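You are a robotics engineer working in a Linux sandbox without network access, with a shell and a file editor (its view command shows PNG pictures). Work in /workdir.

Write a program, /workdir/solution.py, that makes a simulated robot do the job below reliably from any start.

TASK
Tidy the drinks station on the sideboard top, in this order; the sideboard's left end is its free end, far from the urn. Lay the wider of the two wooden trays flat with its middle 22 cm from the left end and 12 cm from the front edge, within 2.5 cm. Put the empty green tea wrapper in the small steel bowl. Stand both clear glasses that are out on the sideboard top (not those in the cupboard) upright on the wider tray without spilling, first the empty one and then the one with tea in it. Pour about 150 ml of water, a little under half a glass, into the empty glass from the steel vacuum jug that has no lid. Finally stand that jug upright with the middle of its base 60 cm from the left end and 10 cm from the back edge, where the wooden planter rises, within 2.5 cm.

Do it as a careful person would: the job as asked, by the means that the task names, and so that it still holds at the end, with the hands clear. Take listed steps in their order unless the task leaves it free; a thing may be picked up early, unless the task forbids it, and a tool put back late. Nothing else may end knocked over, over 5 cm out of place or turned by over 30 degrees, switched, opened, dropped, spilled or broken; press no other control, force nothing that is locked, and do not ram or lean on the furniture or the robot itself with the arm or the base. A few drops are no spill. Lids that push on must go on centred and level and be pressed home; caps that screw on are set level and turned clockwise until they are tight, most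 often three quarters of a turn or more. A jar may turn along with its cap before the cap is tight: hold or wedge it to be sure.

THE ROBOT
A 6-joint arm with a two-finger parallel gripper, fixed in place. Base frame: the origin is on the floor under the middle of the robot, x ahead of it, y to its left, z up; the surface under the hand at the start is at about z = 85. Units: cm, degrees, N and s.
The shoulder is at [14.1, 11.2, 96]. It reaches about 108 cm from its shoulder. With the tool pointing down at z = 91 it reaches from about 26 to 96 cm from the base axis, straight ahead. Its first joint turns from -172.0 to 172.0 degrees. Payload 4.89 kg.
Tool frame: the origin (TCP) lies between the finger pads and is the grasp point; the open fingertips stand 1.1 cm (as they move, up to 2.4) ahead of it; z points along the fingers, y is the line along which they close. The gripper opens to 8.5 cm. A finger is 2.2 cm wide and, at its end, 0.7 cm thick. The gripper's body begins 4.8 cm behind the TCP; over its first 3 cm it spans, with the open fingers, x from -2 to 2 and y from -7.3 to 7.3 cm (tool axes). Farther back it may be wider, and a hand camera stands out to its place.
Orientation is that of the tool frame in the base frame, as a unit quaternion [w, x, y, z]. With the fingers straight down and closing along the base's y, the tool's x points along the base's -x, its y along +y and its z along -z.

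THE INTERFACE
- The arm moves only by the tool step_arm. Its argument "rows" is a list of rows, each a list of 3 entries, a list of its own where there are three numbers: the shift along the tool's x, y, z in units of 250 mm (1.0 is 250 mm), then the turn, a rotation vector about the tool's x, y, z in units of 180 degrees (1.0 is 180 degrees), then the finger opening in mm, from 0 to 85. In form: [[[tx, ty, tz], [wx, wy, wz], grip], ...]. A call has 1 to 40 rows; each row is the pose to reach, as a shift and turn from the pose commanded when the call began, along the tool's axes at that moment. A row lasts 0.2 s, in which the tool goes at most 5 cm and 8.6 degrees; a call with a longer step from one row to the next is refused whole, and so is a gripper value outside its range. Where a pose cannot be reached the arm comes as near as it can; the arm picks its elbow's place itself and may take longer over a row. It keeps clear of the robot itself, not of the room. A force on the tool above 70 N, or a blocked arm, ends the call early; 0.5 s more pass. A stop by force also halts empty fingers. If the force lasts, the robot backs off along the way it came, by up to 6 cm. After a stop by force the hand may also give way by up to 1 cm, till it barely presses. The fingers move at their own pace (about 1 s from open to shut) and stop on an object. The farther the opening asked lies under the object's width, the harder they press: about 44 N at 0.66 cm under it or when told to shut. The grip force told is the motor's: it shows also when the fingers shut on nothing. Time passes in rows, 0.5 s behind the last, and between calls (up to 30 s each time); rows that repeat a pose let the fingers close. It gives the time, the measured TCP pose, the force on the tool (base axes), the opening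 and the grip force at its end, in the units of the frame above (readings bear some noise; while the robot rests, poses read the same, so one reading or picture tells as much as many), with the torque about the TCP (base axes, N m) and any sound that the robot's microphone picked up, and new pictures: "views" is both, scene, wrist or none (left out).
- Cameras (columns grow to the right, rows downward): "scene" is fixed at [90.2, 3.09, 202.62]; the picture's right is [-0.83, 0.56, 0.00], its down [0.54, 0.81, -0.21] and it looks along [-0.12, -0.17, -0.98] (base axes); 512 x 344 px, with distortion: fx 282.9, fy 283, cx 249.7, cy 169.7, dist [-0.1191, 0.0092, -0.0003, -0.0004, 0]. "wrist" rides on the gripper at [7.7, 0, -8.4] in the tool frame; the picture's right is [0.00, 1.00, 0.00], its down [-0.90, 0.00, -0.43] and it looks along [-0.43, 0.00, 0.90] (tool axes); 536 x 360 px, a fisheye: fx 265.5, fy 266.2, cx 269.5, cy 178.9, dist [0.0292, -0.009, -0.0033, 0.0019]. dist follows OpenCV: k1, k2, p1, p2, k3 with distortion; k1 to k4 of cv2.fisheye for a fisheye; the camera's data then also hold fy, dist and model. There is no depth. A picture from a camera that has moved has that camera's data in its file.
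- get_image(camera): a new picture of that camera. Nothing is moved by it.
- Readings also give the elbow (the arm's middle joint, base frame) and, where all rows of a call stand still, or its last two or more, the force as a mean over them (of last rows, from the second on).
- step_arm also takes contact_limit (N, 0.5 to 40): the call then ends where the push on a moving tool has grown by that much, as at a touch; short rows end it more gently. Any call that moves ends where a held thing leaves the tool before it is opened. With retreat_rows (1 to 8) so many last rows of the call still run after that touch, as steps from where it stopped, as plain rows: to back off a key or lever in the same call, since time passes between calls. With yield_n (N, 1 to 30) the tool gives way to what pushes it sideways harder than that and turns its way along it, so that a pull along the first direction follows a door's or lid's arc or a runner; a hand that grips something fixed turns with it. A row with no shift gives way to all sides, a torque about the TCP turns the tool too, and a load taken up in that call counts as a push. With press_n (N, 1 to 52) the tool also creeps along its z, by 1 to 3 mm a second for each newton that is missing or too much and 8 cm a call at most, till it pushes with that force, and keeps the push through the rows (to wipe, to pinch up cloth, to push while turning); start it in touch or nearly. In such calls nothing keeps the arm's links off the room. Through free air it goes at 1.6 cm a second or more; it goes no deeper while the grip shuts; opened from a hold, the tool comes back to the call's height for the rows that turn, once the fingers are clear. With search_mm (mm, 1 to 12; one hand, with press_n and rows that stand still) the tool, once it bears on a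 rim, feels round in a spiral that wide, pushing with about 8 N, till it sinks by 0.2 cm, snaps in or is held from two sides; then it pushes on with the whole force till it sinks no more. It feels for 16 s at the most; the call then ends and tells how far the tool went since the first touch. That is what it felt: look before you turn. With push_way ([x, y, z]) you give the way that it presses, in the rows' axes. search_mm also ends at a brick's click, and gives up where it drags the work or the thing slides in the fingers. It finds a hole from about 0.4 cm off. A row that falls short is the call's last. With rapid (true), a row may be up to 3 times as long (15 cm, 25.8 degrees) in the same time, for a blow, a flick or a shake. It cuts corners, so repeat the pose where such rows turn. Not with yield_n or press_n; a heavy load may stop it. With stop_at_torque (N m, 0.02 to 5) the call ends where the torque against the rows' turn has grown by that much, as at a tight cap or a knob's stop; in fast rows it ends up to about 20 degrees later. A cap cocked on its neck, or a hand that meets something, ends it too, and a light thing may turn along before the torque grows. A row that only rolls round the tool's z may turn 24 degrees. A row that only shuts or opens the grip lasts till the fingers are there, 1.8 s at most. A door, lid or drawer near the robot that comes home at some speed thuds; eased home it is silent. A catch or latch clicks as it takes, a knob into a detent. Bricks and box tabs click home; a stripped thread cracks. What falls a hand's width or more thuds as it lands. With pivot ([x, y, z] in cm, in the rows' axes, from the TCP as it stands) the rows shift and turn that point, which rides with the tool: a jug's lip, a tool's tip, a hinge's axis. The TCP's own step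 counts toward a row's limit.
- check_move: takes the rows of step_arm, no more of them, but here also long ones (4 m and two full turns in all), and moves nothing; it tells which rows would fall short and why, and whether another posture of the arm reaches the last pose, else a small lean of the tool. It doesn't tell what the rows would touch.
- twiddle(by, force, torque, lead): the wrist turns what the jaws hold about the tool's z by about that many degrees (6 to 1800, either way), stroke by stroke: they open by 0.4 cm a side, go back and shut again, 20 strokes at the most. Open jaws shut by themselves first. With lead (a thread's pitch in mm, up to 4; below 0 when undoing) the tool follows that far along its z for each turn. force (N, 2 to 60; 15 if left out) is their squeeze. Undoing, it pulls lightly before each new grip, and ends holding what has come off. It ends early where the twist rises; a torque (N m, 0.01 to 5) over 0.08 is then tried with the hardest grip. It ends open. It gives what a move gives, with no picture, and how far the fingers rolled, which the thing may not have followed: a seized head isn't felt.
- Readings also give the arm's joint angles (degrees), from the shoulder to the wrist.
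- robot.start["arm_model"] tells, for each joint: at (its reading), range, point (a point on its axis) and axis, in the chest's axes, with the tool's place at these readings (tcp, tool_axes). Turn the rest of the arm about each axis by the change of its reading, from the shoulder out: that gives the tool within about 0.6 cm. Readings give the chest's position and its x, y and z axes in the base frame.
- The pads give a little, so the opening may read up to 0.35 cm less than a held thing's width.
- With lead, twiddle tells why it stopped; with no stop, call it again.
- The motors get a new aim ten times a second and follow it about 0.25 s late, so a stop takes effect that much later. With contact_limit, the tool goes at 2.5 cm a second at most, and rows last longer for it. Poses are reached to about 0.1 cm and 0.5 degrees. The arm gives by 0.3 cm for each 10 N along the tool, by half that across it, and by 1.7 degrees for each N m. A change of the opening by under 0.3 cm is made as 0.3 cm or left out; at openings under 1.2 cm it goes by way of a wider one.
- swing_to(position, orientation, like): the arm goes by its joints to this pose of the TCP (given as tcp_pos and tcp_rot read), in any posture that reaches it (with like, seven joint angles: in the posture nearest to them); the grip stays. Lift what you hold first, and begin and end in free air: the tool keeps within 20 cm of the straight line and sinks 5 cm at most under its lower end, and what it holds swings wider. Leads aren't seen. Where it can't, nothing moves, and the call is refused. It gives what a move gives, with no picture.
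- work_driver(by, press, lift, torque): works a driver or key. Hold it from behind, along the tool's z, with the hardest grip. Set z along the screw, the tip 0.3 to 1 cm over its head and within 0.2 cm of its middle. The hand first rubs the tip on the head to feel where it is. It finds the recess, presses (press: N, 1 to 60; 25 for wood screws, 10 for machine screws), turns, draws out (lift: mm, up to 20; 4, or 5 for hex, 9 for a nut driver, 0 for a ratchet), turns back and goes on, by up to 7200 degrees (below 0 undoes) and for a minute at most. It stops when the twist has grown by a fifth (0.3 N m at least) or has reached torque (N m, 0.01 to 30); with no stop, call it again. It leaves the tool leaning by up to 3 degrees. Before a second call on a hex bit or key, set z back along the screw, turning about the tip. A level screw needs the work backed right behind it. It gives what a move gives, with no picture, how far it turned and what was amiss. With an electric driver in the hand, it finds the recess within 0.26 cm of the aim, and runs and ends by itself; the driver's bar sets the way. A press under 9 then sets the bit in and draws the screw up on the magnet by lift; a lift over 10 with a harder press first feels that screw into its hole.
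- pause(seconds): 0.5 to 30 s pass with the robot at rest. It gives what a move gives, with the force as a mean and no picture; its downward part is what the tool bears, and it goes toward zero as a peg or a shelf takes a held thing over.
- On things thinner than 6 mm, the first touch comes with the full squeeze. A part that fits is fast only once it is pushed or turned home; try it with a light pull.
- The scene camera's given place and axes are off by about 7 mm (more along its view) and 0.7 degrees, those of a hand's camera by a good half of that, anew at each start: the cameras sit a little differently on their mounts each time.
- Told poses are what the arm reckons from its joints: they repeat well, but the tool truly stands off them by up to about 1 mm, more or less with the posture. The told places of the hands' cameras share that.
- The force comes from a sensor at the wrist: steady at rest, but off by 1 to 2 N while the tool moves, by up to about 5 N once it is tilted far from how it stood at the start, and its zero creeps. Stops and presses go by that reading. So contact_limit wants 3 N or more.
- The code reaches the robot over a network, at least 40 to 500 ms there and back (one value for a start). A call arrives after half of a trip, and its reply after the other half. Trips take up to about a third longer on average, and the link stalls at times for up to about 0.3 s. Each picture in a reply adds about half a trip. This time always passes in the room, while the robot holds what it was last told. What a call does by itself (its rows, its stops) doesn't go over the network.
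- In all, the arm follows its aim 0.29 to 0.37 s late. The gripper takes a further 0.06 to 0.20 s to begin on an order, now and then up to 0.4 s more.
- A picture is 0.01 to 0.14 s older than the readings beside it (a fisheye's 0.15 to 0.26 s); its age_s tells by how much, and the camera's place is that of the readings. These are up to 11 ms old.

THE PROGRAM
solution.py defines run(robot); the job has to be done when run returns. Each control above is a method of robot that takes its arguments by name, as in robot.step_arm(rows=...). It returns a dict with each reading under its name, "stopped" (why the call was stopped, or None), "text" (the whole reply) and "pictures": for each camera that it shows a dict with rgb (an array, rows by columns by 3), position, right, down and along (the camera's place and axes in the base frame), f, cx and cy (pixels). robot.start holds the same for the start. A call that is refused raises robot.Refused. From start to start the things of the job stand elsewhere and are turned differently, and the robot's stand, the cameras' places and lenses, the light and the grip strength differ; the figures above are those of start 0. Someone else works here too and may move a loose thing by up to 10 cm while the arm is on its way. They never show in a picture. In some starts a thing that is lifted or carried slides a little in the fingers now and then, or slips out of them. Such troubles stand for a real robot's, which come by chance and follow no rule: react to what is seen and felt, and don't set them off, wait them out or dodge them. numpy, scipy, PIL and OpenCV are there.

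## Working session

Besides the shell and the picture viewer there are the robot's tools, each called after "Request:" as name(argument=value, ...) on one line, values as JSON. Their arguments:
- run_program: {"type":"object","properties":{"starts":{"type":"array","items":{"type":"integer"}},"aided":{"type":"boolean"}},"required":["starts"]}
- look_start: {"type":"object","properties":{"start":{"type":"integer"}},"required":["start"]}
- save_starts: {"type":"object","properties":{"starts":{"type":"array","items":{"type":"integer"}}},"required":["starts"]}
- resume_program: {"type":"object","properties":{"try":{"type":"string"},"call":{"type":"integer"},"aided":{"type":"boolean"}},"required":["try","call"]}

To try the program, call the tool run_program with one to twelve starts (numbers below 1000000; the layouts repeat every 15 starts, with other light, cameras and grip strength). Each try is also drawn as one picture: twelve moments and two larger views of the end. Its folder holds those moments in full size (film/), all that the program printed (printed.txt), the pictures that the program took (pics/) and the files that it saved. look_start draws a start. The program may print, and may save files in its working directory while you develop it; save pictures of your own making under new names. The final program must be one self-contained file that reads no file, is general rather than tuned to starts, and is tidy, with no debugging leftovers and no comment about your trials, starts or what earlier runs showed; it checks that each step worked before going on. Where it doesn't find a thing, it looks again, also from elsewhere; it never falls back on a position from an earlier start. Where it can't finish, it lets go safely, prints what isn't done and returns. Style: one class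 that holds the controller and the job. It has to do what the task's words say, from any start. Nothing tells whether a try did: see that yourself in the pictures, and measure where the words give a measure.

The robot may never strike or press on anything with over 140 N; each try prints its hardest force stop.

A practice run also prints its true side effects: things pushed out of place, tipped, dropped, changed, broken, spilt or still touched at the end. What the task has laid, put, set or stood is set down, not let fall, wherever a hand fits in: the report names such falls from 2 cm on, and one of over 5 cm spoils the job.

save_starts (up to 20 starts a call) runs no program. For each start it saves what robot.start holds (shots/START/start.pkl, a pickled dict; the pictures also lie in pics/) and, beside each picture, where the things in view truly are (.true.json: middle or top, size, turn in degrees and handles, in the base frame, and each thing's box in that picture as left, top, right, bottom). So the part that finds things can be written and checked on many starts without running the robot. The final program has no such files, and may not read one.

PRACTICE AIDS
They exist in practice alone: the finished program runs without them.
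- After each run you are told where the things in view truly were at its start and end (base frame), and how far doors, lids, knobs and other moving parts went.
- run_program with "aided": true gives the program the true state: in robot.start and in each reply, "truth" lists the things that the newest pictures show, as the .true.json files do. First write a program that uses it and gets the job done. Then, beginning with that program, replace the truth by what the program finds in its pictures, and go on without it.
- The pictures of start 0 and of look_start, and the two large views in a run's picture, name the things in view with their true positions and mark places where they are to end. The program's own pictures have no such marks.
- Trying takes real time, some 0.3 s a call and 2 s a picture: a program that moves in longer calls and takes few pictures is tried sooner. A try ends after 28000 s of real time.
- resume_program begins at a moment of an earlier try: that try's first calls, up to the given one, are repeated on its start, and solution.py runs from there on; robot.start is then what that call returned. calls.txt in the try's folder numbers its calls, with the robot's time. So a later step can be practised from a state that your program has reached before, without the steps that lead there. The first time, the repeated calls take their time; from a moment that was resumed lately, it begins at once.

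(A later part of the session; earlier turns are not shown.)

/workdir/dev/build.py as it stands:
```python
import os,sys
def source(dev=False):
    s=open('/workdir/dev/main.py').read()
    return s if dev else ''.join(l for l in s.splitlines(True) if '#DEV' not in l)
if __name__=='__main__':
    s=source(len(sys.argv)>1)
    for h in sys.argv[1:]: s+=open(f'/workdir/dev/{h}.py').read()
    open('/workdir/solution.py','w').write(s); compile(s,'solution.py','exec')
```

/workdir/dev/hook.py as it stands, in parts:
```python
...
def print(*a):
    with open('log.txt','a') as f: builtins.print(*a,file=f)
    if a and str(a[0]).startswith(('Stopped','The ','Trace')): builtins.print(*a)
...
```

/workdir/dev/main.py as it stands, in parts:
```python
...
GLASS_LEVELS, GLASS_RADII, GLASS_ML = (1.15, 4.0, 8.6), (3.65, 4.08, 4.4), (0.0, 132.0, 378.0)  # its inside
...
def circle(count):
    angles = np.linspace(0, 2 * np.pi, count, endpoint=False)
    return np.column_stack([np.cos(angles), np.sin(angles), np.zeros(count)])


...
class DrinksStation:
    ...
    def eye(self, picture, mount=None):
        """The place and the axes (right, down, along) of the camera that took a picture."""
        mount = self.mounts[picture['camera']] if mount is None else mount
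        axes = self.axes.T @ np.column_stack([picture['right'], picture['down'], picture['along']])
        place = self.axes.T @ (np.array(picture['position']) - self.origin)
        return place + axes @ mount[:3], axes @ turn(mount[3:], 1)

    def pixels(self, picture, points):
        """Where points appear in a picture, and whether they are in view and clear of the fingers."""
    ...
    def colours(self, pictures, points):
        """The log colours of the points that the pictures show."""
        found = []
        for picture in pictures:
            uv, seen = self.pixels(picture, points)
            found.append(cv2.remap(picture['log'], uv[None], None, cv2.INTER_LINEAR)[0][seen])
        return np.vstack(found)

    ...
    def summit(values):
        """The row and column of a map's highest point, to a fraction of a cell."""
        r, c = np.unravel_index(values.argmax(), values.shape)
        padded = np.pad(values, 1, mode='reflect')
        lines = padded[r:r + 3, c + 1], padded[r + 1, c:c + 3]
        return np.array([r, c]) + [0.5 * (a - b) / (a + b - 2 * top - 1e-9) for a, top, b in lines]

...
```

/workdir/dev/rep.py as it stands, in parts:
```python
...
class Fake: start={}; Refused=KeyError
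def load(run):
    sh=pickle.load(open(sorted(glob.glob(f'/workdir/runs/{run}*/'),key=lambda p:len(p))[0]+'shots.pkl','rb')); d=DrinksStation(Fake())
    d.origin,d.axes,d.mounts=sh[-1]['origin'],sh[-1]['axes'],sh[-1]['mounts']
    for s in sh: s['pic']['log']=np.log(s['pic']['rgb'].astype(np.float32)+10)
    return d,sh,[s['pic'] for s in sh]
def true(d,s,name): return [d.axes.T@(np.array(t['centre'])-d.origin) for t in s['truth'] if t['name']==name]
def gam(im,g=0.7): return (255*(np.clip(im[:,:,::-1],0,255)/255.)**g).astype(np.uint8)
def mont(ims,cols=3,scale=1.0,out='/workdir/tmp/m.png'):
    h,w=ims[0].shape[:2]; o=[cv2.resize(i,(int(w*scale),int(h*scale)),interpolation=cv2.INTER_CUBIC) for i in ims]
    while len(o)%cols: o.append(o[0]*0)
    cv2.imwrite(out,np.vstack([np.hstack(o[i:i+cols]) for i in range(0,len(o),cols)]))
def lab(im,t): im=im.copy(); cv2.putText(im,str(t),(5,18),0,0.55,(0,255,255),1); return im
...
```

Request:
run_program(starts=[21,31,33,40,41,42,43,44,45,46,47,49], aided=true)

```text
start 21: the program ran to its end; ended at 793 s after 438 calls; force stops 0; side effects: none; picture: runs/026_start21/film.png
truly, at the start (base frame, cm): wide wooden tray middle [83.6, 8.2, 85.9], turned -163.0 degrees; sideboard top top [68.9, -57.5, 85.0], turned -90.0 degrees; empty tea wrapper middle [43.7, -45.3, 86.1], its own corners [[40.6, -44.0, 86.1], [41.4, -49.1, 86.0], [48.3, -47.4, 86.0], [46.6, -40.9, 86.2]], 100% lying open; steel bowl middle [54.3, -18.8, 87.6], turned -79.0 degrees; glass middle [78.6, -35.9, 89.3], turned 169.0 degrees; glass middle [69.9, -17.7, 89.3], turned 0.0 degrees; open vacuum jug middle [97.0, 32.7, 99.9], turned 167.0 degrees; jug row's left end top [98.0, -19.5, 85.0], turned -90.0 degrees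; narrow wooden tray middle [44.0, -45.0, 85.9], turned -90.0 degrees; torn wrapper scrap middle [54.3, -18.7, 85.5], its own corners [[53.1, -18.9, 85.6], [54.5, -20.4, 85.4], [54.7, -19.1, 85.5], [55.0, -17.1, 85.5]], 100% lying open
truly, at the end (base frame, cm): wide wooden tray middle [44.1, 18.6, 85.9], turned -91.0 degrees; sideboard top top [68.9, -57.5, 85.0], turned -90.0 degrees; empty tea wrapper middle [53.9, -18.6, 87.2], its own corners [[51.4, -18.2, 86.7], [50.8, -19.3, 85.8], [57.8, -19.4, 85.8], [56.9, -16.5, 86.4]], 32% lying open; steel bowl middle [54.3, -18.8, 87.6], turned -79.0 degrees; glass middle [44.3, 26.0, 90.1], turned -158.0 degrees; glass middle [43.9, 12.2, 90.1], turned 24.0 degrees; open vacuum jug middle [96.9, -16.5, 99.9], turned 68.0 degrees
truly, parts that move: far left sideboard drawer slides from 0 (shut) to 320 (open) mm: 0 at the start, 0 to 0 on the way, 0 at the end; tea jug lid turns from 0 (shut) to 78 (open) degrees: -0 at the start, -0 to -0 on the way, -0 at the end; water jug lid turns from 0 (shut) to 78 (open) degrees: -0 at the start, -0 to -0 on the way, -0 at the end
The glass holds about 131 ml of water.
The drinks station is tidy.

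start 31: the program ran to its end; ended at 668 s after 328 calls; force stops 0; side effects: none; picture: runs/026_start31/film.png
truly, at the start (base frame, cm): wide wooden tray middle [89.7, 4.6, 85.9], turned -163.0 degrees; sideboard top top [68.9, -62.5, 85.0], turned -90.0 degrees; empty tea wrapper middle [43.7, -50.3, 86.1], its own corners [[40.6, -49.0, 86.1], [41.4, -54.1, 86.0], [48.3, -52.4, 86.0], [46.6, -45.9, 86.2]], 100% lying open; steel bowl middle [57.9, -16.9, 87.6], turned -12.0 degrees; glass middle [77.6, -42.3, 89.3], turned -82.0 degrees; glass middle [75.0, -24.0, 89.3], turned -90.0 degrees; open vacuum jug middle [97.0, 27.7, 99.9], turned 167.0 degrees; jug row's left end top [98.0, -24.5, 85.0], turned -90.0 degrees; narrow wooden tray middle [44.0, -50.0, 85.9], turned -90.0 degrees; torn wrapper scrap middle [57.8, -16.9, 85.5], its own corners [[57.5, -18.1, 85.6], [59.5, -17.3, 85.4], [58.3, -16.6, 85.5], [56.5, -15.6, 85.5]], 100% lying open
truly, at the end (base frame, cm): wide wooden tray middle [44.2, 13.7, 85.9], turned -89.0 degrees; sideboard top top [68.9, -62.5, 85.0], turned -90.0 degrees; empty tea wrapper middle [58.2, -17.1, 87.3], its own corners [[57.6, -16.9, 88.8], [55.5, -17.7, 85.6], [58.7, -19.3, 85.5], [59.4, -15.8, 86.9]], 29% lying open; steel bowl middle [57.9, -16.9, 87.6], turned -12.0 degrees; glass middle [44.7, 20.5, 90.1], turned -51.0 degrees; glass middle [44.3, 7.0, 90.1], turned -64.0 degrees; open vacuum jug middle [97.0, -22.2, 99.9], turned 73.0 degrees
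truly, parts that move: tea jug lid turns from 0 (shut) to 78 (open) degrees: -0 at the start, -0 to -0 on the way, -0 at the end; water jug lid turns from 0 (shut) to 78 (open) degrees: -0 at the start, -0 to -0 on the way, -0 at the end
The glass holds about 148 ml of water.
The drinks station is tidy.

start 33: the program ran to its end; ended at 469 s after 290 calls; force stops 0; side effects: none; picture: runs/026_start33/film.png
truly, at the start (base frame, cm): wide wooden tray middle [85.8, 4.1, 85.9], turned -163.0 degrees; sideboard top top [68.9, -62.5, 85.0], turned -90.0 degrees; empty tea wrapper middle [43.7, -50.3, 86.1], its own corners [[40.7, -49.0, 86.1], [41.4, -54.1, 86.0], [48.3, -52.4, 86.0], [46.6, -45.9, 86.2]], 100% lying open; steel bowl middle [46.4, -21.9, 87.6], turned 177.0 degrees; glass middle [77.9, -52.8, 89.3], turned -101.0 degrees; glass middle [71.8, -22.0, 89.3], turned 7.0 degrees; open vacuum jug middle [97.0, 27.7, 99.9], turned 167.0 degrees; jug row's left end top [98.0, -24.5, 85.0], turned -90.0 degrees; torn wrapper scrap middle [46.5, -21.9, 85.5], its own corners [[46.6, -20.7, 85.6], [44.8, -21.7, 85.4], [46.0, -22.3, 85.5], [47.9, -23.0, 85.5]], 100% lying open; narrow wooden tray middle [44.0, -50.0, 85.9], turned -90.0 degrees
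truly, at the end (base frame, cm): wide wooden tray middle [43.8, 13.7, 85.9], turned -93.0 degrees; sideboard top top [68.9, -62.5, 85.0], turned -90.0 degrees; empty tea wrapper middle [46.1, -21.1, 87.0], its own corners [[44.1, -20.7, 86.1], [42.9, -21.8, 85.7], [50.0, -22.1, 85.7], [48.4, -19.3, 85.4]], 38% lying open; steel bowl middle [46.4, -21.9, 87.6], turned 177.0 degrees; glass middle [44.8, 20.4, 90.1], turned -74.0 degrees; glass middle [44.5, 7.2, 90.1], turned 25.0 degrees; open vacuum jug middle [87.5, 23.7, 99.9], turned 133.0 degrees; jug row's left end top [98.0, -24.5, 85.0], turned -90.0 degrees
truly, parts that move: far left sideboard drawer slides from 0 (shut) to 320 (open) mm: 0 at the start, 0 to 0 on the way, 0 at the end; middle left sideboard drawer slides from 0 (shut) to 320 (open) mm: 0 at the start, 0 to 0 on the way, 0 at the end; tea jug lid turns from 0 (shut) to 78 (open) degrees: -0 at the start, -0 to -0 on the way, -0 at the end; water jug lid turns from 0 (shut) to 78 (open) degrees: -0 at the start, -0 to -0 on the way, -0 at the end
Stopped: the jug without a lid is not found. Not done: pouring the water; standing the jug in its place; the last check

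start 40: the program ran to its end; ended at 52 s after 27 calls; force stops 0; side effects: none; picture: runs/026_start40/film.png
truly, at the start (base frame, cm): wide wooden tray middle [94.7, -0.4, 85.9], turned -163.0 degrees; sideboard top top [73.9, -67.5, 85.0], turned -90.0 degrees; empty tea wrapper middle [48.7, -55.3, 86.1], its own corners [[45.7, -54.0, 86.1], [46.4, -59.1, 86.0], [53.3, -57.4, 86.0], [51.6, -50.9, 86.2]], 100% lying open; steel bowl middle [57.2, -27.5, 87.6], turned -116.0 degrees; glass middle [81.9, -47.4, 89.3], turned 36.0 degrees; glass middle [80.0, -29.0, 89.3], turned -90.0 degrees; open vacuum jug middle [102.0, 22.7, 99.9], turned 167.0 degrees; jug row's left end top [103.0, -29.5, 85.0], turned -90.0 degrees
truly, at the end (base frame, cm): wide wooden tray middle [94.7, -0.4, 85.9], turned -163.0 degrees; sideboard top top [73.9, -67.5, 85.0], turned -90.0 degrees; empty tea wrapper middle [48.7, -55.3, 86.1], its own corners [[45.7, -54.0, 86.1], [46.4, -59.1, 86.0], [53.3, -57.4, 86.0], [51.6, -50.9, 86.2]], 100% lying open; glass middle [81.9, -47.4, 89.3], turned 36.0 degrees; glass middle [80.0, -29.0, 89.3], turned -90.0 degrees; open vacuum jug middle [102.0, 22.7, 99.9], turned 167.0 degrees; jug row's left end top [103.0, -29.5, 85.0], turned -90.0 degrees; spiky pot plant middle [123.7, -9.8, 117.9], turned -90.0 degrees; young pot plant middle [124.3, 12.2, 107.7], turned -90.0 degrees
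truly, parts that move: far left sideboard drawer slides from 0 (shut) to 320 (open) mm: 0 at the start, 0 to 0 on the way, 0 at the end; tea jug lid turns from 0 (shut) to 78 (open) degrees: -0 at the start, -0 to -0 on the way, -0 at the end; water jug lid turns from 0 (shut) to 78 (open) degrees: -0 at the start, -0 to -0 on the way, -0 at the end
Stopped: the hand did not get through (the pose is out of reach). Not done: laying the wide tray; putting the wrapper in the bowl; standing the empty glass on the tray; standing the tea glass on the tray; pouring the water; standing the jug in its place; the last check
The hand may not be clear: the hand did not get through (the pose is out of reach).

start 41: the program ran to its end; ended at 936 s after 483 calls; force stops 0; side effects: none; picture: runs/026_start41/film.png
truly, at the start (base frame, cm): wide wooden tray middle [89.7, -0.4, 85.9], turned -163.0 degrees; sideboard top top [68.9, -67.5, 85.0], turned -90.0 degrees; empty tea wrapper middle [43.7, -55.3, 86.1], its own corners [[40.7, -54.0, 86.1], [41.4, -59.1, 86.0], [48.3, -57.4, 86.0], [46.6, -50.9, 86.2]], 100% lying open; steel bowl middle [62.3, -44.4, 87.6], turned 123.0 degrees; glass middle [84.8, -47.4, 89.3], turned -90.0 degrees; glass middle [72.8, -28.1, 89.3], turned -123.0 degrees; open vacuum jug middle [97.0, 22.7, 99.9], turned 167.0 degrees; jug row's left end top [98.0, -29.5, 85.0], turned -90.0 degrees
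truly, at the end (base frame, cm): wide wooden tray middle [43.8, 8.9, 85.9], turned -91.0 degrees; sideboard top top [68.9, -67.5, 85.0], turned -90.0 degrees; empty tea wrapper middle [61.9, -43.7, 86.5], its own corners [[59.7, -43.5, 85.5], [58.8, -45.5, 85.8], [65.6, -45.9, 86.8], [65.8, -44.6, 85.7]], 58% lying open; steel bowl middle [62.3, -44.4, 87.6], turned 123.0 degrees; glass middle [44.6, 15.5, 90.1], turned -58.0 degrees; glass middle [43.6, 2.3, 90.1], turned -98.0 degrees; open vacuum jug middle [96.6, -26.9, 99.9], turned 62.0 degrees
truly, parts that move: far left sideboard drawer slides from 0 (shut) to 320 (open) mm: 0 at the start, 0 to 0 on the way, 0 at the end; middle left sideboard drawer slides from 0 (shut) to 320 (open) mm: 0 at the start, 0 to 0 on the way, 0 at the end; tea jug lid turns from 0 (shut) to 78 (open) degrees: -0 at the start, -0 to -0 on the way, -0 at the end; water jug lid turns from 0 (shut) to 78 (open) degrees: -0 at the start, -0 to -0 on the way, -0 at the end
The glass holds about 146 ml of water.
The drinks station is tidy.

start 42: the program ran to its end; ended at 730 s after 331 calls; force stops 0; side effects: none; picture: runs/026_start42/film.png
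truly, at the start (base frame, cm): wide wooden tray middle [78.8, 1.4, 85.9], turned -163.0 degrees; sideboard top top [68.9, -62.5, 85.0], turned -90.0 degrees; empty tea wrapper middle [43.7, -50.3, 86.1], its own corners [[40.7, -49.0, 86.1], [41.4, -54.1, 86.0], [48.3, -52.4, 86.0], [46.6, -45.9, 86.2]], 100% lying open; steel bowl middle [47.0, -18.5, 87.6], turned -53.0 degrees; glass middle [79.1, -45.1, 89.3], turned -177.0 degrees; glass middle [77.5, -20.8, 89.3], turned 174.0 degrees; open vacuum jug middle [97.0, 27.7, 99.9], turned 167.0 degrees; jug row's left end top [98.0, -24.5, 85.0], turned -90.0 degrees; torn wrapper scrap middle [47.0, -18.4, 85.5], its own corners [[45.9, -19.2, 85.6], [47.9, -19.9, 85.4], [47.5, -18.5, 85.5], [46.8, -16.6, 85.5]], 100% lying open
truly, at the end (base frame, cm): wide wooden tray middle [44.4, 13.8, 85.9], turned -92.0 degrees; sideboard top top [68.9, -62.5, 85.0], turned -90.0 degrees; empty tea wrapper middle [46.5, -17.7, 86.9], its own corners [[44.2, -17.9, 85.8], [43.3, -19.0, 85.9], [50.4, -19.1, 86.6], [49.3, -16.2, 85.4]], 52% lying open; steel bowl middle [47.0, -18.5, 87.6], turned -53.0 degrees; glass middle [44.5, 20.8, 90.1], turned -137.0 degrees; glass middle [44.2, 7.0, 90.1], turned -162.0 degrees; open vacuum jug middle [96.4, -21.9, 99.9], turned 76.0 degrees
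truly, parts that move: far left sideboard drawer slides from 0 (shut) to 320 (open) mm: 0 at the start, 0 to 0 on the way, 0 at the end; middle left sideboard drawer slides from 0 (shut) to 320 (open) mm: 0 at the start, 0 to 0 on the way, 0 at the end; tea jug lid turns from 0 (shut) to 78 (open) degrees: -0 at the start, -0 to -0 on the way, -0 at the end; water jug lid turns from 0 (shut) to 78 (open) degrees: -0 at the start, -0 to -0 on the way, -0 at the end
The glass holds about 146 ml of water.
Stopped: the glass holds about 119 ml of water, not 150. Not done: the last check

start 43: the program ran to its end; ended at 638 s after 343 calls; force stops 0; side effects: none; picture: runs/026_start43/film.png
truly, at the start (base frame, cm): wide wooden tray middle [90.4, 4.2, 85.9], turned -163.0 degrees; sideboard top top [68.9, -62.5, 85.0], turned -90.0 degrees; empty tea wrapper middle [43.7, -50.3, 86.1], its own corners [[40.7, -49.0, 86.1], [41.4, -54.1, 86.0], [48.3, -52.4, 86.0], [46.6, -45.9, 86.2]], 100% lying open; steel bowl middle [53.7, -25.6, 87.6], turned 57.0 degrees; glass middle [84.8, -42.4, 89.3], turned -90.0 degrees; glass middle [79.5, -27.6, 89.3], turned -99.0 degrees; open vacuum jug middle [97.0, 27.7, 99.9], turned 167.0 degrees; jug row's left end top [98.0, -24.5, 85.0], turned -90.0 degrees
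truly, at the end (base frame, cm): wide wooden tray middle [44.1, 13.6, 85.9], turned -88.0 degrees; sideboard top top [68.9, -62.5, 85.0], turned -90.0 degrees; empty tea wrapper middle [53.7, -25.7, 86.6], its own corners [[52.0, -25.1, 86.8], [51.5, -27.0, 86.4], [55.6, -27.5, 85.4], [55.7, -23.7, 86.1]], 31% lying open; steel bowl middle [53.7, -25.6, 87.6], turned 57.0 degrees; glass middle [43.9, 20.5, 90.1], turned -54.0 degrees; glass middle [44.7, 6.9, 90.1], turned -75.0 degrees; open vacuum jug middle [96.7, -21.9, 99.9], turned 85.0 degrees
truly, parts that move: far left sideboard drawer slides from 0 (shut) to 320 (open) mm: 0 at the start, 0 to 0 on the way, 0 at the end; middle left sideboard drawer slides from 0 (shut) to 320 (open) mm: 0 at the start, 0 to 0 on the way, 0 at the end; tea jug lid turns from 0 (shut) to 78 (open) degrees: -0 at the start, -0 to -0 on the way, -0 at the end; water jug lid turns from 0 (shut) to 78 (open) degrees: -0 at the start, -0 to -0 on the way, -0 at the end
The glass holds about 154 ml of water.
The drinks station is tidy.

start 44: the program ran to its end; ended at 645 s after 360 calls; force stops 0; side effects: none; picture: runs/026_start44/film.png
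truly, at the start (base frame, cm): wide wooden tray middle [77.0, 1.0, 85.9], turned -163.0 degrees; sideboard top top [68.9, -62.5, 85.0], turned -90.0 degrees; empty tea wrapper middle [43.7, -50.3, 86.1], its own corners [[40.6, -49.0, 86.1], [41.4, -54.1, 86.0], [48.3, -52.4, 86.0], [46.6, -45.9, 86.2]], 100% lying open; steel bowl middle [49.4, -12.8, 87.6], turned -84.0 degrees; glass middle [76.5, -41.2, 89.3], turned 162.0 degrees; glass middle [75.0, -24.0, 89.3], turned -90.0 degrees; open vacuum jug middle [97.0, 27.7, 99.9], turned 167.0 degrees; jug row's left end top [98.0, -24.5, 85.0], turned -90.0 degrees; torn wrapper scrap middle [49.4, -12.8, 85.5], its own corners [[48.1, -12.8, 85.6], [49.5, -14.5, 85.4], [49.8, -13.1, 85.5], [50.2, -11.1, 85.5]], 100% lying open
truly, at the end (base frame, cm): wide wooden tray middle [44.1, 13.4, 85.9], turned -98.0 degrees; sideboard top top [68.9, -62.5, 85.0], turned -90.0 degrees; empty tea wrapper middle [49.1, -13.4, 86.4], its own corners [[46.6, -12.4, 86.7], [45.8, -12.3, 85.8], [52.9, -12.2, 85.8], [52.5, -11.5, 87.0]], 61% lying open; steel bowl middle [49.4, -12.8, 87.6], turned -84.0 degrees; glass middle [44.8, 20.2, 90.1], turned -159.0 degrees; glass middle [43.0, 6.9, 90.1], turned -61.0 degrees; open vacuum jug middle [96.5, -21.9, 99.9], turned 85.0 degrees
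truly, parts that move: far left sideboard drawer slides from 0 (shut) to 320 (open) mm: 0 at the start, 0 to 0 on the way, 0 at the end; middle left sideboard drawer slides from 0 (shut) to 320 (open) mm: 0 at the start, 0 to 0 on the way, 0 at the end; tea jug lid turns from 0 (shut) to 78 (open) degrees: -0 at the start, -0 to -0 on the way, -0 at the end; water jug lid turns from 0 (shut) to 78 (open) degrees: -0 at the start, -0 to -0 on the way, -0 at the end
The glass holds about 131 ml of water.
The drinks station is tidy.

start 45: the program ran to its end; ended at 952 s after 578 calls; force stops 0; side effects: none; picture: runs/026_start45/film.png
truly, at the start (base frame, cm): wide wooden tray middle [90.0, -1.3, 85.9], turned -163.0 degrees; sideboard top top [73.9, -67.5, 85.0], turned -90.0 degrees; empty tea wrapper middle [48.7, -55.3, 86.1], its own corners [[45.7, -54.0, 86.1], [46.4, -59.1, 86.0], [53.3, -57.4, 86.0], [51.6, -50.9, 86.2]], 100% lying open; steel bowl middle [51.5, -22.2, 87.6], turned -49.0 degrees; glass middle [82.0, -49.1, 89.3], turned 9.0 degrees; glass middle [76.0, -26.2, 89.3], turned -41.0 degrees; open vacuum jug middle [102.0, 22.7, 99.9], turned 167.0 degrees; jug row's left end top [103.0, -29.5, 85.0], turned -90.0 degrees; narrow wooden tray middle [49.0, -55.0, 85.9], turned -90.0 degrees
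truly, at the end (base frame, cm): wide wooden tray middle [49.5, 9.2, 85.9], turned -95.0 degrees; sideboard top top [73.9, -67.5, 85.0], turned -90.0 degrees; empty tea wrapper middle [51.8, -22.3, 86.6], its own corners [[51.1, -22.1, 87.5], [48.9, -22.8, 86.3], [52.7, -24.8, 85.4], [54.1, -20.6, 85.9]], 34% lying open; steel bowl middle [51.5, -22.2, 87.6], turned -49.0 degrees; glass middle [49.8, 16.0, 90.1], turned 49.0 degrees; glass middle [49.2, 2.6, 90.1], turned -21.0 degrees; open vacuum jug middle [101.4, -27.4, 99.9], turned 77.0 degrees
truly, parts that move: far left sideboard drawer slides from 0 (shut) to 320 (open) mm: 0 at the start, 0 to 0 on the way, 0 at the end; tea jug lid turns from 0 (shut) to 78 (open) degrees: -0 at the start, -0 to -0 on the way, -0 at the end; water jug lid turns from 0 (shut) to 78 (open) degrees: -0 at the start, -0 to -0 on the way, -0 at the end
The glass holds about 196 ml of water.
Stopped: the glass holds about 182 ml of water, not 150. Not done: the last check

start 46: the program ran to its end; ended at 913 s after 564 calls; force stops 0; side effects: none; picture: runs/026_start46/film.png
truly, at the start (base frame, cm): wide wooden tray middle [89.7, 4.6, 85.9], turned -163.0 degrees; sideboard top top [68.9, -62.5, 85.0], turned -90.0 degrees; empty tea wrapper middle [43.7, -50.3, 86.1], its own corners [[40.7, -49.0, 86.1], [41.4, -54.1, 86.0], [48.3, -52.4, 86.0], [46.6, -45.9, 86.2]], 100% lying open; steel bowl middle [57.9, -16.9, 87.6], turned -12.0 degrees; glass middle [77.6, -42.3, 89.3], turned -82.0 degrees; glass middle [75.0, -24.0, 89.3], turned -90.0 degrees; open vacuum jug middle [97.0, 27.7, 99.9], turned 167.0 degrees; jug row's left end top [98.0, -24.5, 85.0], turned -90.0 degrees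; torn wrapper scrap middle [57.9, -16.9, 85.5], its own corners [[57.5, -18.1, 85.6], [59.5, -17.3, 85.4], [58.3, -16.6, 85.5], [56.6, -15.6, 85.5]], 100% lying open; narrow wooden tray middle [44.0, -50.0, 85.9], turned -90.0 degrees
truly, at the end (base frame, cm): wide wooden tray middle [44.4, 13.9, 85.9], turned -94.0 degrees; sideboard top top [68.9, -62.5, 85.0], turned -90.0 degrees; empty tea wrapper middle [57.1, -16.1, 85.9], its own corners [[55.8, -15.4, 86.1], [55.1, -17.1, 87.7], [58.9, -17.3, 85.6], [59.3, -16.8, 85.4]], 38% lying open; steel bowl middle [57.9, -16.9, 87.6], turned -12.0 degrees; glass middle [44.9, 20.8, 90.1], turned -48.0 degrees; glass middle [44.3, 7.4, 90.1], turned -67.0 degrees; open vacuum jug middle [96.8, -22.0, 99.9], turned 75.0 degrees
truly, parts that move: far left sideboard drawer slides from 0 (shut) to 320 (open) mm: 0 at the start, 0 to 0 on the way, 0 at the end; middle left sideboard drawer slides from 0 (shut) to 320 (open) mm: 0 at the start, 0 to 0 on the way, 0 at the end; tea jug lid turns from 0 (shut) to 78 (open) degrees: -0 at the start, -0 to -0 on the way, -0 at the end; water jug lid turns from 0 (shut) to 78 (open) degrees: -0 at the start, -0 to -0 on the way, -0 at the end
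The glass holds about 170 ml of water.
The drinks station is tidy.

start 47: the program ran to its end; ended at 597 s after 331 calls; force stops 0; side effects: none; picture: runs/026_start47/film.png
truly, at the start (base frame, cm): wide wooden tray middle [83.6, 3.3, 85.9], turned -163.0 degrees; sideboard top top [68.9, -62.5, 85.0], turned -90.0 degrees; empty tea wrapper middle [43.7, -50.3, 86.1], its own corners [[40.6, -49.0, 86.1], [41.4, -54.1, 86.0], [48.3, -52.4, 86.0], [46.6, -45.9, 86.2]], 100% lying open; steel bowl middle [61.8, -26.9, 87.6], turned -31.0 degrees; glass middle [84.8, -42.4, 89.3], turned -90.0 degrees; glass middle [79.0, -23.9, 89.3], turned 165.0 degrees; open vacuum jug middle [97.0, 27.7, 99.9], turned 167.0 degrees; jug row's left end top [98.0, -24.5, 85.0], turned -90.0 degrees; narrow wooden tray middle [44.0, -50.0, 85.9], turned -90.0 degrees; torn wrapper scrap middle [61.8, -26.9, 85.5], its own corners [[61.1, -27.9, 85.6], [63.2, -27.8, 85.4], [62.3, -26.7, 85.5], [60.9, -25.2, 85.5]], 100% lying open
truly, at the end (base frame, cm): wide wooden tray middle [44.2, 13.9, 85.9], turned -94.0 degrees; sideboard top top [68.9, -62.5, 85.0], turned -90.0 degrees; empty tea wrapper middle [62.2, -27.4, 87.0], its own corners [[60.0, -27.1, 87.1], [60.1, -28.5, 86.2], [62.7, -29.4, 85.5], [64.3, -25.2, 85.9]], 34% lying open; steel bowl middle [61.8, -26.9, 87.6], turned -31.0 degrees; glass middle [44.6, 20.8, 90.1], turned -53.0 degrees; glass middle [44.3, 7.1, 90.1], turned -173.0 degrees; open vacuum jug middle [96.9, -21.9, 99.9], turned 83.0 degrees
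truly, parts that move: far left sideboard drawer slides from 0 (shut) to 320 (open) mm: 0 at the start, 0 to 0 on the way, 0 at the end; middle left sideboard drawer slides from 0 (shut) to 320 (open) mm: 0 at the start, 0 to 0 on the way, 0 at the end; tea jug lid turns from 0 (shut) to 78 (open) degrees: -0 at the start, -0 to -0 on the way, -0 at the end; water jug lid turns from 0 (shut) to 78 (open) degrees: -0 at the start, -0 to -0 on the way, -0 at the end
The glass holds about 144 ml of water.
The drinks station is tidy.

start 49: the program ran to its end; ended at 550 s after 334 calls; force stops 0; side effects: none; picture: runs/026_start49/film.png
truly, at the start (base frame, cm): wide wooden tray middle [85.0, 8.5, 85.9], turned -163.0 degrees; sideboard top top [68.9, -57.5, 85.0], turned -90.0 degrees; empty tea wrapper middle [43.7, -45.3, 86.1], its own corners [[40.6, -44.0, 86.1], [41.4, -49.1, 86.0], [48.3, -47.4, 86.0], [46.6, -40.9, 86.2]], 100% lying open; steel bowl middle [51.0, -18.5, 87.6], turned 13.0 degrees; glass middle [77.9, -41.2, 89.3], turned 173.0 degrees; glass middle [68.9, -16.7, 89.3], turned -61.0 degrees; open vacuum jug middle [97.0, 32.7, 99.9], turned 167.0 degrees; jug row's left end top [98.0, -19.5, 85.0], turned -90.0 degrees; torn wrapper scrap middle [50.9, -18.5, 85.5], its own corners [[51.2, -19.7, 85.6], [52.6, -18.2, 85.4], [51.2, -18.0, 85.5], [49.2, -17.9, 85.5]], 100% lying open; narrow wooden tray middle [44.0, -45.0, 85.9], turned -90.0 degrees
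truly, at the end (base frame, cm): wide wooden tray middle [44.4, 19.1, 85.9], turned -94.0 degrees; sideboard top top [68.9, -57.5, 85.0], turned -90.0 degrees; empty tea wrapper middle [50.2, -17.5, 86.9], its own corners [[48.0, -18.3, 85.9], [47.4, -19.6, 86.0], [54.3, -18.5, 86.8], [52.9, -15.9, 85.4]], 48% lying open; steel bowl middle [51.0, -18.5, 87.6], turned 13.0 degrees; glass middle [44.9, 25.9, 90.1], turned -153.0 degrees; glass middle [44.0, 12.3, 90.1], turned -38.0 degrees; open vacuum jug middle [96.5, -16.9, 99.9], turned 79.0 degrees
truly, parts that move: far left sideboard drawer slides from 0 (shut) to 320 (open) mm: 0 at the start, 0 to 0 on the way, 0 at the end; middle left sideboard drawer slides from 0 (shut) to 320 (open) mm: 0 at the start, 0 to 0 on the way, 0 at the end; tea jug lid turns from 0 (shut) to 78 (open) degrees: -0 at the start, -0 to -0 on the way, -0 at the end; water jug lid turns from 0 (shut) to 78 (open) degrees: -0 at the start, -0 to -0 on the way, -0 at the end
The glass holds about 136 ml of water.
The drinks station is tidy.
```

```bash
cd /workdir; python dev/sum.py 026 | cut -c1-260
```

```text
== 026_start21 end  792.9
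  42.4 see wrapper 6 5 [ 12.51 -85.91] 13 err 0.88
 451.2    stop [51.56 -6.46 19.46] w 2.11 F [-0.4, 1.3, -9.5] stopped in row 13: the force on the tool ch
 613.2    stop [51.39 -6.72 18.93] w 1.97 F [-0.4, 0.8, -9.2] stopped in row 16: the force on the tool ch
 732.0    stop [ 67.38 -50.07  18.46] w 2.04 F [-0.5, 1.6, -4.1] stopped in row 10: the force on the tool
   W12.08 | 92.8/90:130+4/s => 130 | W10.27 | 82.3/81:16+4/s => 131 | W10.53 |  => 131 low 1.4 2.0 3.2 1.1 1.8 1.9 3.0 1.1 1.8 1.5 1.8 1.5 0.7
== 026_start31 end  667.3
  63.3 see wide tray 12 2 [ 57.31 -31.26] 16 err 0.76
 466.4    stop [49.89 -7.17 19.01] w 1.85 F [0.7, 1.1, -4.2] stopped in row 16: the force on the tool cha
 596.2    stop [ 67.13 -49.97  18.4 ] w 1.85 F [2.5, 0.6, -6.6] stopped in row 7: the force on the tool c
   W10.52 | 91.8/91:156+3/s => 148 | W9.44 |  => 139 low 1.9 2.3 3.3 1.1 2.2 1.7 2.2 1.2 0.4
== 026_start33 end  469.0
 272.2 TRACK 61 [ 63.49 -10.62   2.36] hd -11 tilt 14.0 m 1.19 w 1.73 errC [-0.07 -1.14 -0.83] true tilt 8 low 2.1
 420.0    stop [49.52 -6.69 18.42] w 1.73 F [2.8, 0.7, -4.4] stopped in row 18: the force on the tool cha
Stopped: the jug without a lid is not found. Not done: pouring the water; standing the jug in its place; 
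   W12.52 | 90.5/91:135+6/s => 129 low 2.1 3.4 3.9 1.4
== 026_start40 end   51.8
  39.6 see wrapper 6 5 [ 12.65 -85.54] 15 err 0.74
Stopped: the hand did not get through (the pose is out of reach). Not done: laying the wide tray; putting
The hand may not be clear: the hand did not get through (the pose is out of reach).
    low 
== 026_start41 end  936.3
 337.8 TRACK 62 [64.6  -9.62  2.23] hd -13 tilt 8.7 m 1.17 w 1.95 errC [ 0.13 -0.53  1.28] true tilt 8 low 0.0
 610.9 TRACK 119 [ 32.65 -18.59   8.69] hd -102 tilt 15.1 m 0.78 w 1.82 errC [ 0.38 -1.64  3.31] true tilt 9 low 3.1
 615.5    stop [36.32 -3.44 22.86] w 1.82 F [0.0, 0.8, -9.9] stopped in row 8: the force on the tool chan
 623.4    stop [34.87 -8.   25.48] w 1.82 F [-0.7, 0.4, -9.6] stopped in row 6: the force on the tool cha
 722.8    stop [50.83 -6.18 18.62] w 2.05 F [-1.2, -1.3, -8.2] stopped in row 19: the force on the tool c
 862.0    stop [ 68.33 -50.15  18.64] w 2.28 F [-0.8, 1.5, -7.7] stopped in row 7: the force on the tool 
 893.0 SEEJUG 155 [ 64.02 -59.46   0.  ] hd 68 tilt 0.0 m 0.99 w 8.51 errC [-1.85 -4.15 -0.  ] true tilt 0 low 0.0
 893.0 SEEJUG 155 [ 63.99 -59.45  -0.  ] hd 69 tilt 0.0 m 0.99 w 8.51 errC [-1.88 -4.14 -0.  ] true tilt 0 low 0.0
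   W10.19 | W10.27 | 114.6/91:130+4/s => 146 | W10.40 |  => 141 low 0.0 0.4 3.1 1.8 1.2 1.9 2.5 2.2 1.7 0.6
== 026_start42 end  729.7
  48.3 see wrapper 6 5 [ 12.59 -85.61] 14 err 0.70
 512.9    stop [51.42 -6.84 19.21] w 1.57 F [-3.0, 0.5, -9.2] stopped in row 16: the force on the tool ch
 652.7    stop [ 66.36 -49.72  18.32] w 1.76 F [-0.9, -1.2, -8.6] stopped in row 9: the force on the tool
Stopped: the glass holds about 119 ml of water, not 150. Not done: the last check
   W10.74 | 92.5/90:127+3/s => 146 | W10.43 |  => 119 low 0.6 1.5 5.7 1.7 2.8 1.6 2.2 1.4 0.6
== 026_start43 end  638.1
 203.9 see empty glass 34 3 [ 12.3  -15.11] 0 err 0.12 TILT 4
 455.9    stop [50.33 -7.24 18.39] w 1.52 F [0.3, 0.3, -8.9] stopped in row 12: the force on the tool cha
 574.7    stop [ 65.71 -49.44  18.26] w 1.52 F [0.3, 2.4, -8.2] stopped in row 10: the force on the tool 
   W10.99 | 91.7/91:150+7/s => 154 | W9.66 |  => 148 low 3.3 2.4 4.5 1.2 4.1 1.9 2.6 1.6 0.7
== 026_start44 end  645.1
 467.1    stop [50.31 -7.67 18.4 ] w 1.6 F [-0.4, -2.0, -8.3] stopped in row 18: the force on the tool ch
 581.9    stop [ 65.64 -49.68  18.3 ] w 1.53 F [0.1, 0.7, -9.9] stopped in row 9: the force on the tool c
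   W11.98 | 90.9/91:125+6/s => 131 | W9.55 |  => 130 low 2.5 1.5 4.2 2.0 4.1 2.1 2.6 1.7 0.6
== 026_start45 end  952.0
 169.1 see empty glass 31 3 [ 13.27 -14.66] 0 err 0.16 TILT 4
 216.9 see tea glass 42 3 [ 12.55 -28.12] 0 err 0.06 TILT 4
 400.9    stop [50.52 -7.4  18.69] w 1.76 F [1.9, 3.4, -5.8] stopped in row 19: the force on the tool cha
 553.2    stop [50.94 -6.21 18.86] w 1.72 F [2.6, 2.4, -6.1] stopped in row 11: the force on the tool cha
 785.5    stop [50.27 -7.07 18.51] w 1.68 F [2.2, 2.7, -5.6] stopped in row 14: the force on the tool cha
 893.8    stop [ 66.03 -50.56  19.13] w 1.76 F [-0.3, 1.7, -5.9] stopped in row 9: the force on the tool 
Stopped: the glass holds about 182 ml of water, not 150. Not done: the last check
   W11.58 | 91.3/91:136+5/s => 126 | W10.39 | 82.8/83:19+5/s => 129 | W10.71 | 92.6/93:36+9/s => 196 | W9.81 |  => 182 low 2.2 1.1 3.1 1.4 2.4 2.0 4.4 0.7 2.7 1.8 4.3 1.2 2.7 2.0 2.4 1.7 1.0
== 026_start46 end  912.9
  38.5 see wrapper 6 5 [ 12.69 -85.71] 14 err 0.77
 136.4    stop [ 12.35 -85.95   3.23] w 0.47 F [0.5, 0.5, 0.6] stopped in row 2: the held thing left the 
 176.5 see wrapper 32 5 [ 13.51 -86.04] 27 err 1.00
 179.5 see wrapper 37 1 [ 13.51 -85.79] 0 err 1.01
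 267.6 see empty glass 50 3 [ 13.32 -14.9 ] 0 err 0.12 TILT 4
 316.2 see tea glass 61 3 [ 12.66 -28.23] 0 err 0.06 TILT 4
 511.7    stop [50.12 -7.01 18.53] w 1.73 F [-0.7, 1.0, -6.8] stopped in row 11: the force on the tool ch
 739.7    stop [49.93 -7.14 18.58] w 1.73 F [-0.4, 1.0, -7.0] stopped in row 11: the force on the tool ch
 852.5    stop [ 66.58 -49.79  18.39] w 1.77 F [1.1, 0.4, -8.0] stopped in row 9: the force on the tool c
   W11.25 | 91.3/92:125+18/s => 123 | W10.62 | 91.7/92:56+18/s => 170 | W9.64 |  => 149 low 2.3 1.9 4.6 0.9 2.9 1.3 4.4 0.9 3.0 2.5 2.3 1.5 0.9
== 026_start47 end  596.7
 423.9    stop [50.79 -7.17 18.27] w 1.51 F [-1.9, 2.6, -6.3] stopped in row 15: the force on the tool ch
 536.9    stop [ 65.97 -49.35  18.17] w 1.51 F [0.0, 0.2, -4.4] stopped in row 13: the force on the tool 
   W11.28 | 90.8/92:130+4/s => 144 | W9.91 |  => 140 low 3.9 1.7 4.2 1.6 4.1 2.0 2.9 2.0 1.1
== 026_start49 end  550.2
 290.6 TRACK 63 [14.5  15.04  8.4 ] hd -94 tilt 57.6 m 1.37 w 1.52 errC [-0.15 -1.01  0.48] true tilt 58 low 2.5
 385.9    stop [49.96 -7.71 19.95] w 1.56 F [-1.1, 0.9, -5.7] stopped in row 15: the force on the tool ch
 493.1    stop [ 67.81 -49.84  18.81] w 1.64 F [0.6, -0.7, -6.0] stopped in row 10: the force on the tool
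   W10.62 | 93.8/92:122+11/s => 136 | W10.36 |  => 132 low 1.4 1.1 3.7 1.5 3.5 1.6 2.5 1.7 1.0
```

```bash
cd /workdir; grep -H EDGE runs/026_start*/log.txt | cut -c10- | tr '\n' ';'; cat > tmp/v.py <<'E'
exec(open('dev/rep.py').read().split("if __name__=='__main__':\n    d,")[0])
import re
ims=[]
for run in ('026_start42','026_start46','026_start45','026_start31'):
    d,sh,P=load(run); L=open(f'runs/{run}/log.txt').read()
    ev=re.findall(r'EDGE (\S+) (\d+)\n.*HEFT (\d+)',L)
    for e,i,ml in ev[-2:]:
        i=int(i); s=sh[i]; g=min(true(d,s,'glass'),key=lambda c:-c[1])
        uv,_=d.pixels(P[i],g[None]); u,v=uv[0].astype(int)
        im=gam(P[i]['rgb'])[max(0,v-60):max(0,v-60)+120,u-70:u+70]
        ims.append(lab(cv2.resize(im,None,fx=3,fy=3,interpolation=cv2.INTER_CUBIC),f'{run} {i} t={s["t"]:.0f} {ml}'))
mont(ims,4,1)
E
python tmp/v.py
```

```text
start21/log.txt: 493.9 EDGE 0.063 96;start21/log.txt: 648.6 EDGE 0.070 122;start21/log.txt: 790.4 EDGE 0.065 150;start31/log.txt: 503.8 EDGE 0.064 87;start31/log.txt: 664.5 EDGE 0.058 115;start33/log.txt: 450.8 EDGE 0.069 96;start41/log.txt: 763.3 EDGE 0.063 134;start41/log.txt: 933.4 EDGE 0.058 162;start42/log.txt: 552.4 EDGE 0.055 89;start42/log.txt: 726.6 EDGE 0.066 117;start43/log.txt: 490.5 EDGE 0.061 92;start43/log.txt: 635.5 EDGE 0.061 120;start44/log.txt: 500.4 EDGE 0.052 96;start44/log.txt: 642.6 EDGE 0.068 124;start45/log.txt: 433.3 EDGE 0.048 89;start45/log.txt: 587.1 EDGE 0.071 119;start45/log.txt: 817.3 EDGE 0.075 173;start45/log.txt: 949.7 EDGE 0.055 201;start46/log.txt: 543.9 EDGE 0.043 110;start46/log.txt: 774.0 EDGE 0.037 162;start46/log.txt: 910.7 EDGE 0.055 190;start47/log.txt: 456.5 EDGE 0.046 89;start47/log.txt: 594.3 EDGE 0.055 117;start49/log.txt: 417.0 EDGE 0.062 89;start49/log.txt: 548.1 EDGE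 0.075 117;
```

View /workdir/tmp/m.png

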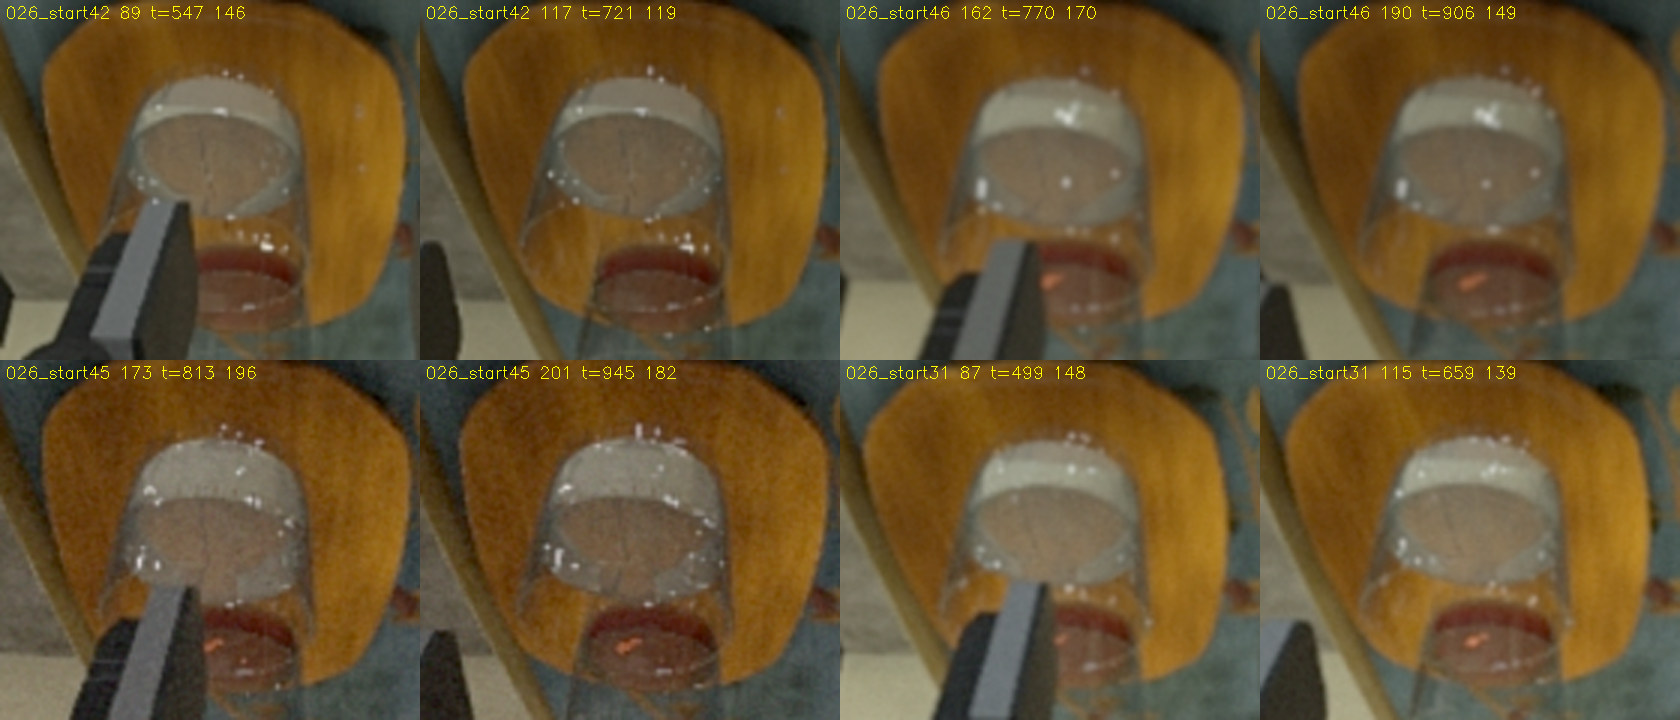

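```bash
cd /workdir; cat > tmp/w.py <<'E'
exec(open('dev/rep.py').read().split("if __name__=='__main__':\n    d,")[0])
import re
data=[]
for f in sorted(glob.glob('runs/026*/log.txt')+glob.glob('runs/023*/log.txt')):
    run=f.split('/')[1]; L=open(f).read()
    ev=[(m.group(2),m.group(3),L[:m.start()]) for m in re.finditer(r'EDGE (\S+) (\d+)\n.*HEFT (\d+)',L)]
    if not ev: continue
    d,sh,P=load(run)
    for i,ml,before in ev:
        i=int(i); s=sh[i]; g=min(true(d,s,'glass'),key=lambda c:-c[1]); g[2]=0.75
        est=np.array(re.findall(r'see empty glass \d+ \d+ \[(.*?)\]',before)[-1].split()+[0.75],float)
        data.append(dict(run=run,i=i,ml=int(ml),pic=P[i],pics3=P[i-3:i],true=g,est=est,origin=d.origin,axes=d.axes,mounts=d.mounts))
pickle.dump(data,open('tmp/water.pkl','wb')); print(len(data))
E
python tmp/w.py; cat > tmp/w2.py <<'E'
exec(open('dev/rep.py').read().split("if __name__=='__main__':\n    d,")[0])
data=pickle.load(open('tmp/water.pkl','rb'))
def level(d,picture,base):
    far = circle(60)[circle(60)[:, 1] < -0.5]
    levels = np.arange(0.5, 7.5, 0.1)
    arcs = [base + far * np.interp(level, GLASS_LEVELS, GLASS_RADII) + level * Z for level in levels]
    pale = [np.exp(d.colours([picture], arc).mean(0) @ [-1, 0, 1]) for arc in arcs]
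    edge = -ndimage.gaussian_filter1d(pale, 1.5, order=1)
    return np.interp(levels[0] + 0.1 * d.summit(edge[None])[1], GLASS_LEVELS, GLASS_ML)
def foot(d,picture,base):
    near = circle(60)[circle(60)[:, 1] > 0.6]*GLASS_RADII[0]+GLASS_LEVELS[0]*Z
    sh=np.arange(-1.5,1.5,0.05)
    pale=[np.exp(d.colours([picture], base+near+s*Y).mean(0) @ [-1, 0, 1]) for s in sh]
    edge = -ndimage.gaussian_filter1d(pale, 2, order=1)
    return sh[0]+0.05*d.summit(edge[None])[1],edge.max()
for r in data:
    d=DrinksStation(Fake()); d.origin,d.axes,d.mounts=r['origin'],r['axes'],r['mounts']
    s,e=foot(d,r['pic'],r['est']); st,_=foot(d,r['pic'],r['true'])
    print(r['run'],r['i'],r['ml'],'err',(r['est']-r['true'])[:2],'true-based %.0f'%level(d,r['pic'],r['true']),'foot %.2f (%.3f) vs true %.2f -> %.0f'%(s,e,st,level(d,r['pic'],r['est']+s*Y)), 'eye',d.eye(r['pic'])[0]-r['true'])
E
python tmp/w2.py
```

```text
25
026_start21 96 130 err [-0.09  0.3 ] true-based 118 foot 0.01 (0.039) vs true 0.32 -> 130 eye [ 4.89 29.79 25.61]
026_start21 122 131 err [-0.11  0.28] true-based 119 foot 0.01 (0.041) vs true 0.29 -> 131 eye [ 4.8  29.77 25.52]
026_start21 150 131 err [-0.06  0.29] true-based 123 foot 0.02 (0.037) vs true 0.32 -> 132 eye [ 4.74 29.76 25.57]
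026_start31 87 148 err [-0.04 -0.02] true-based 147 foot 0.06 (0.030) vs true 0.04 -> 149 eye [ 4.96 30.03 26.18]
026_start31 115 139 err [-0.04 -0.04] true-based 140 foot 0.16 (0.033) vs true 0.13 -> 145 eye [ 5.03 29.97 26.19]
026_start33 96 129 err [ 0. -0.] true-based 129 foot 0.10 (0.035) vs true 0.10 -> 133 eye [ 5.08 29.47 25.98]
026_start41 134 146 err [-0.  0.] true-based 146 foot 0.04 (0.040) vs true 0.04 -> 148 eye [ 5.32 29.14 25.59]
026_start41 162 141 err [-0.01  0.  ] true-based 141 foot 0.06 (0.037) vs true 0.07 -> 143 eye [ 5.18 29.1  25.59]
026_start42 89 146 err [ 0.01 -0.02] true-based 144 foot 0.07 (0.032) vs true 0.04 -> 141 eye [ 5.65 29.37 26.19]
026_start42 117 119 err [ 0.01 -0.02] true-based 119 foot 0.05 (0.034) vs true 0.03 -> 120 eye [ 5.68 29.39 26.22]
026_start43 92 154 err [0.07 0.13] true-based 152 foot 0.11 (0.035) vs true 0.25 -> 158 eye [ 4.86 29.81 25.95]
026_start43 120 148 err [0.11 0.11] true-based 144 foot 0.10 (0.028) vs true 0.21 -> 151 eye [ 5.07 29.77 25.94]
026_start44 96 131 err [-0.04 -0.11] true-based 132 foot 0.06 (0.036) vs true -0.05 -> 132 eye [ 4.8  28.97 25.57]
026_start44 124 130 err [-0.03 -0.06] true-based 132 foot 0.00 (0.031) vs true -0.06 -> 131 eye [ 4.79 28.96 25.58]
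026_start45 89 126 err [ 0.12 -0.05] true-based 135 foot 0.11 (0.030) vs true 0.06 -> 130 eye [ 5.26 29.2  25.67]
026_start45 119 129 err [ 0.12 -0.1 ] true-based 134 foot 0.14 (0.033) vs true 0.02 -> 133 eye [ 5.28 29.08 25.69]
026_start45 173 196 err [-0.05  0.01] true-based 194 foot -0.01 (0.041) vs true -0.00 -> 196 eye [ 5.13 29.22 25.74]
026_start45 201 182 err [ 0.12 -0.06] true-based 184 foot 0.13 (0.036) vs true 0.07 -> 186 eye [ 5.16 29.19 25.59]
026_start46 110 123 err [0.09 0.08] true-based nan foot 0.02 (0.023) vs true 0.08 -> 124 eye [ 5.6  29.75 25.38]
026_start46 162 170 err [0.03 0.17] true-based 166 foot -0.04 (0.030) vs true 0.12 -> 169 eye [ 5.51 29.87 25.37]
026_start46 190 149 err [0.1  0.03] true-based 148 foot 0.10 (0.028) vs true 0.13 -> 152 eye [ 5.63 29.62 25.46]
026_start47 89 144 err [0.05 0.01] true-based 145 foot 0.08 (0.027) vs true 0.09 -> 147 eye [ 5.08 29.17 25.62]
026_start47 117 140 err [0.05 0.02] true-based 139 foot 0.10 (0.027) vs true 0.11 -> 143 eye [ 5.02 29.19 25.71]
026_start49 89 136 err [ 0.05 -0.02] true-based 140 foot -0.12 (0.035) vs true -0.14 -> 132 eye [ 5.05 29.5  26.17]
026_start49 117 132 err [ 0.02 -0.03] true-based 133 foot -0.02 (0.041) vs true -0.04 -> 132 eye [ 4.96 29.55 26.02]/workdir/tmp/w2.py:7: RuntimeWarning: Mean of empty slice.
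  pale = [np.exp(d.colours([picture], arc).mean(0) @ [-1, 0, 1]) for arc in arcs]
numpy/_core/_methods.py:136: RuntimeWarning: invalid value encountered in divide
  ret = um.true_divide(
```

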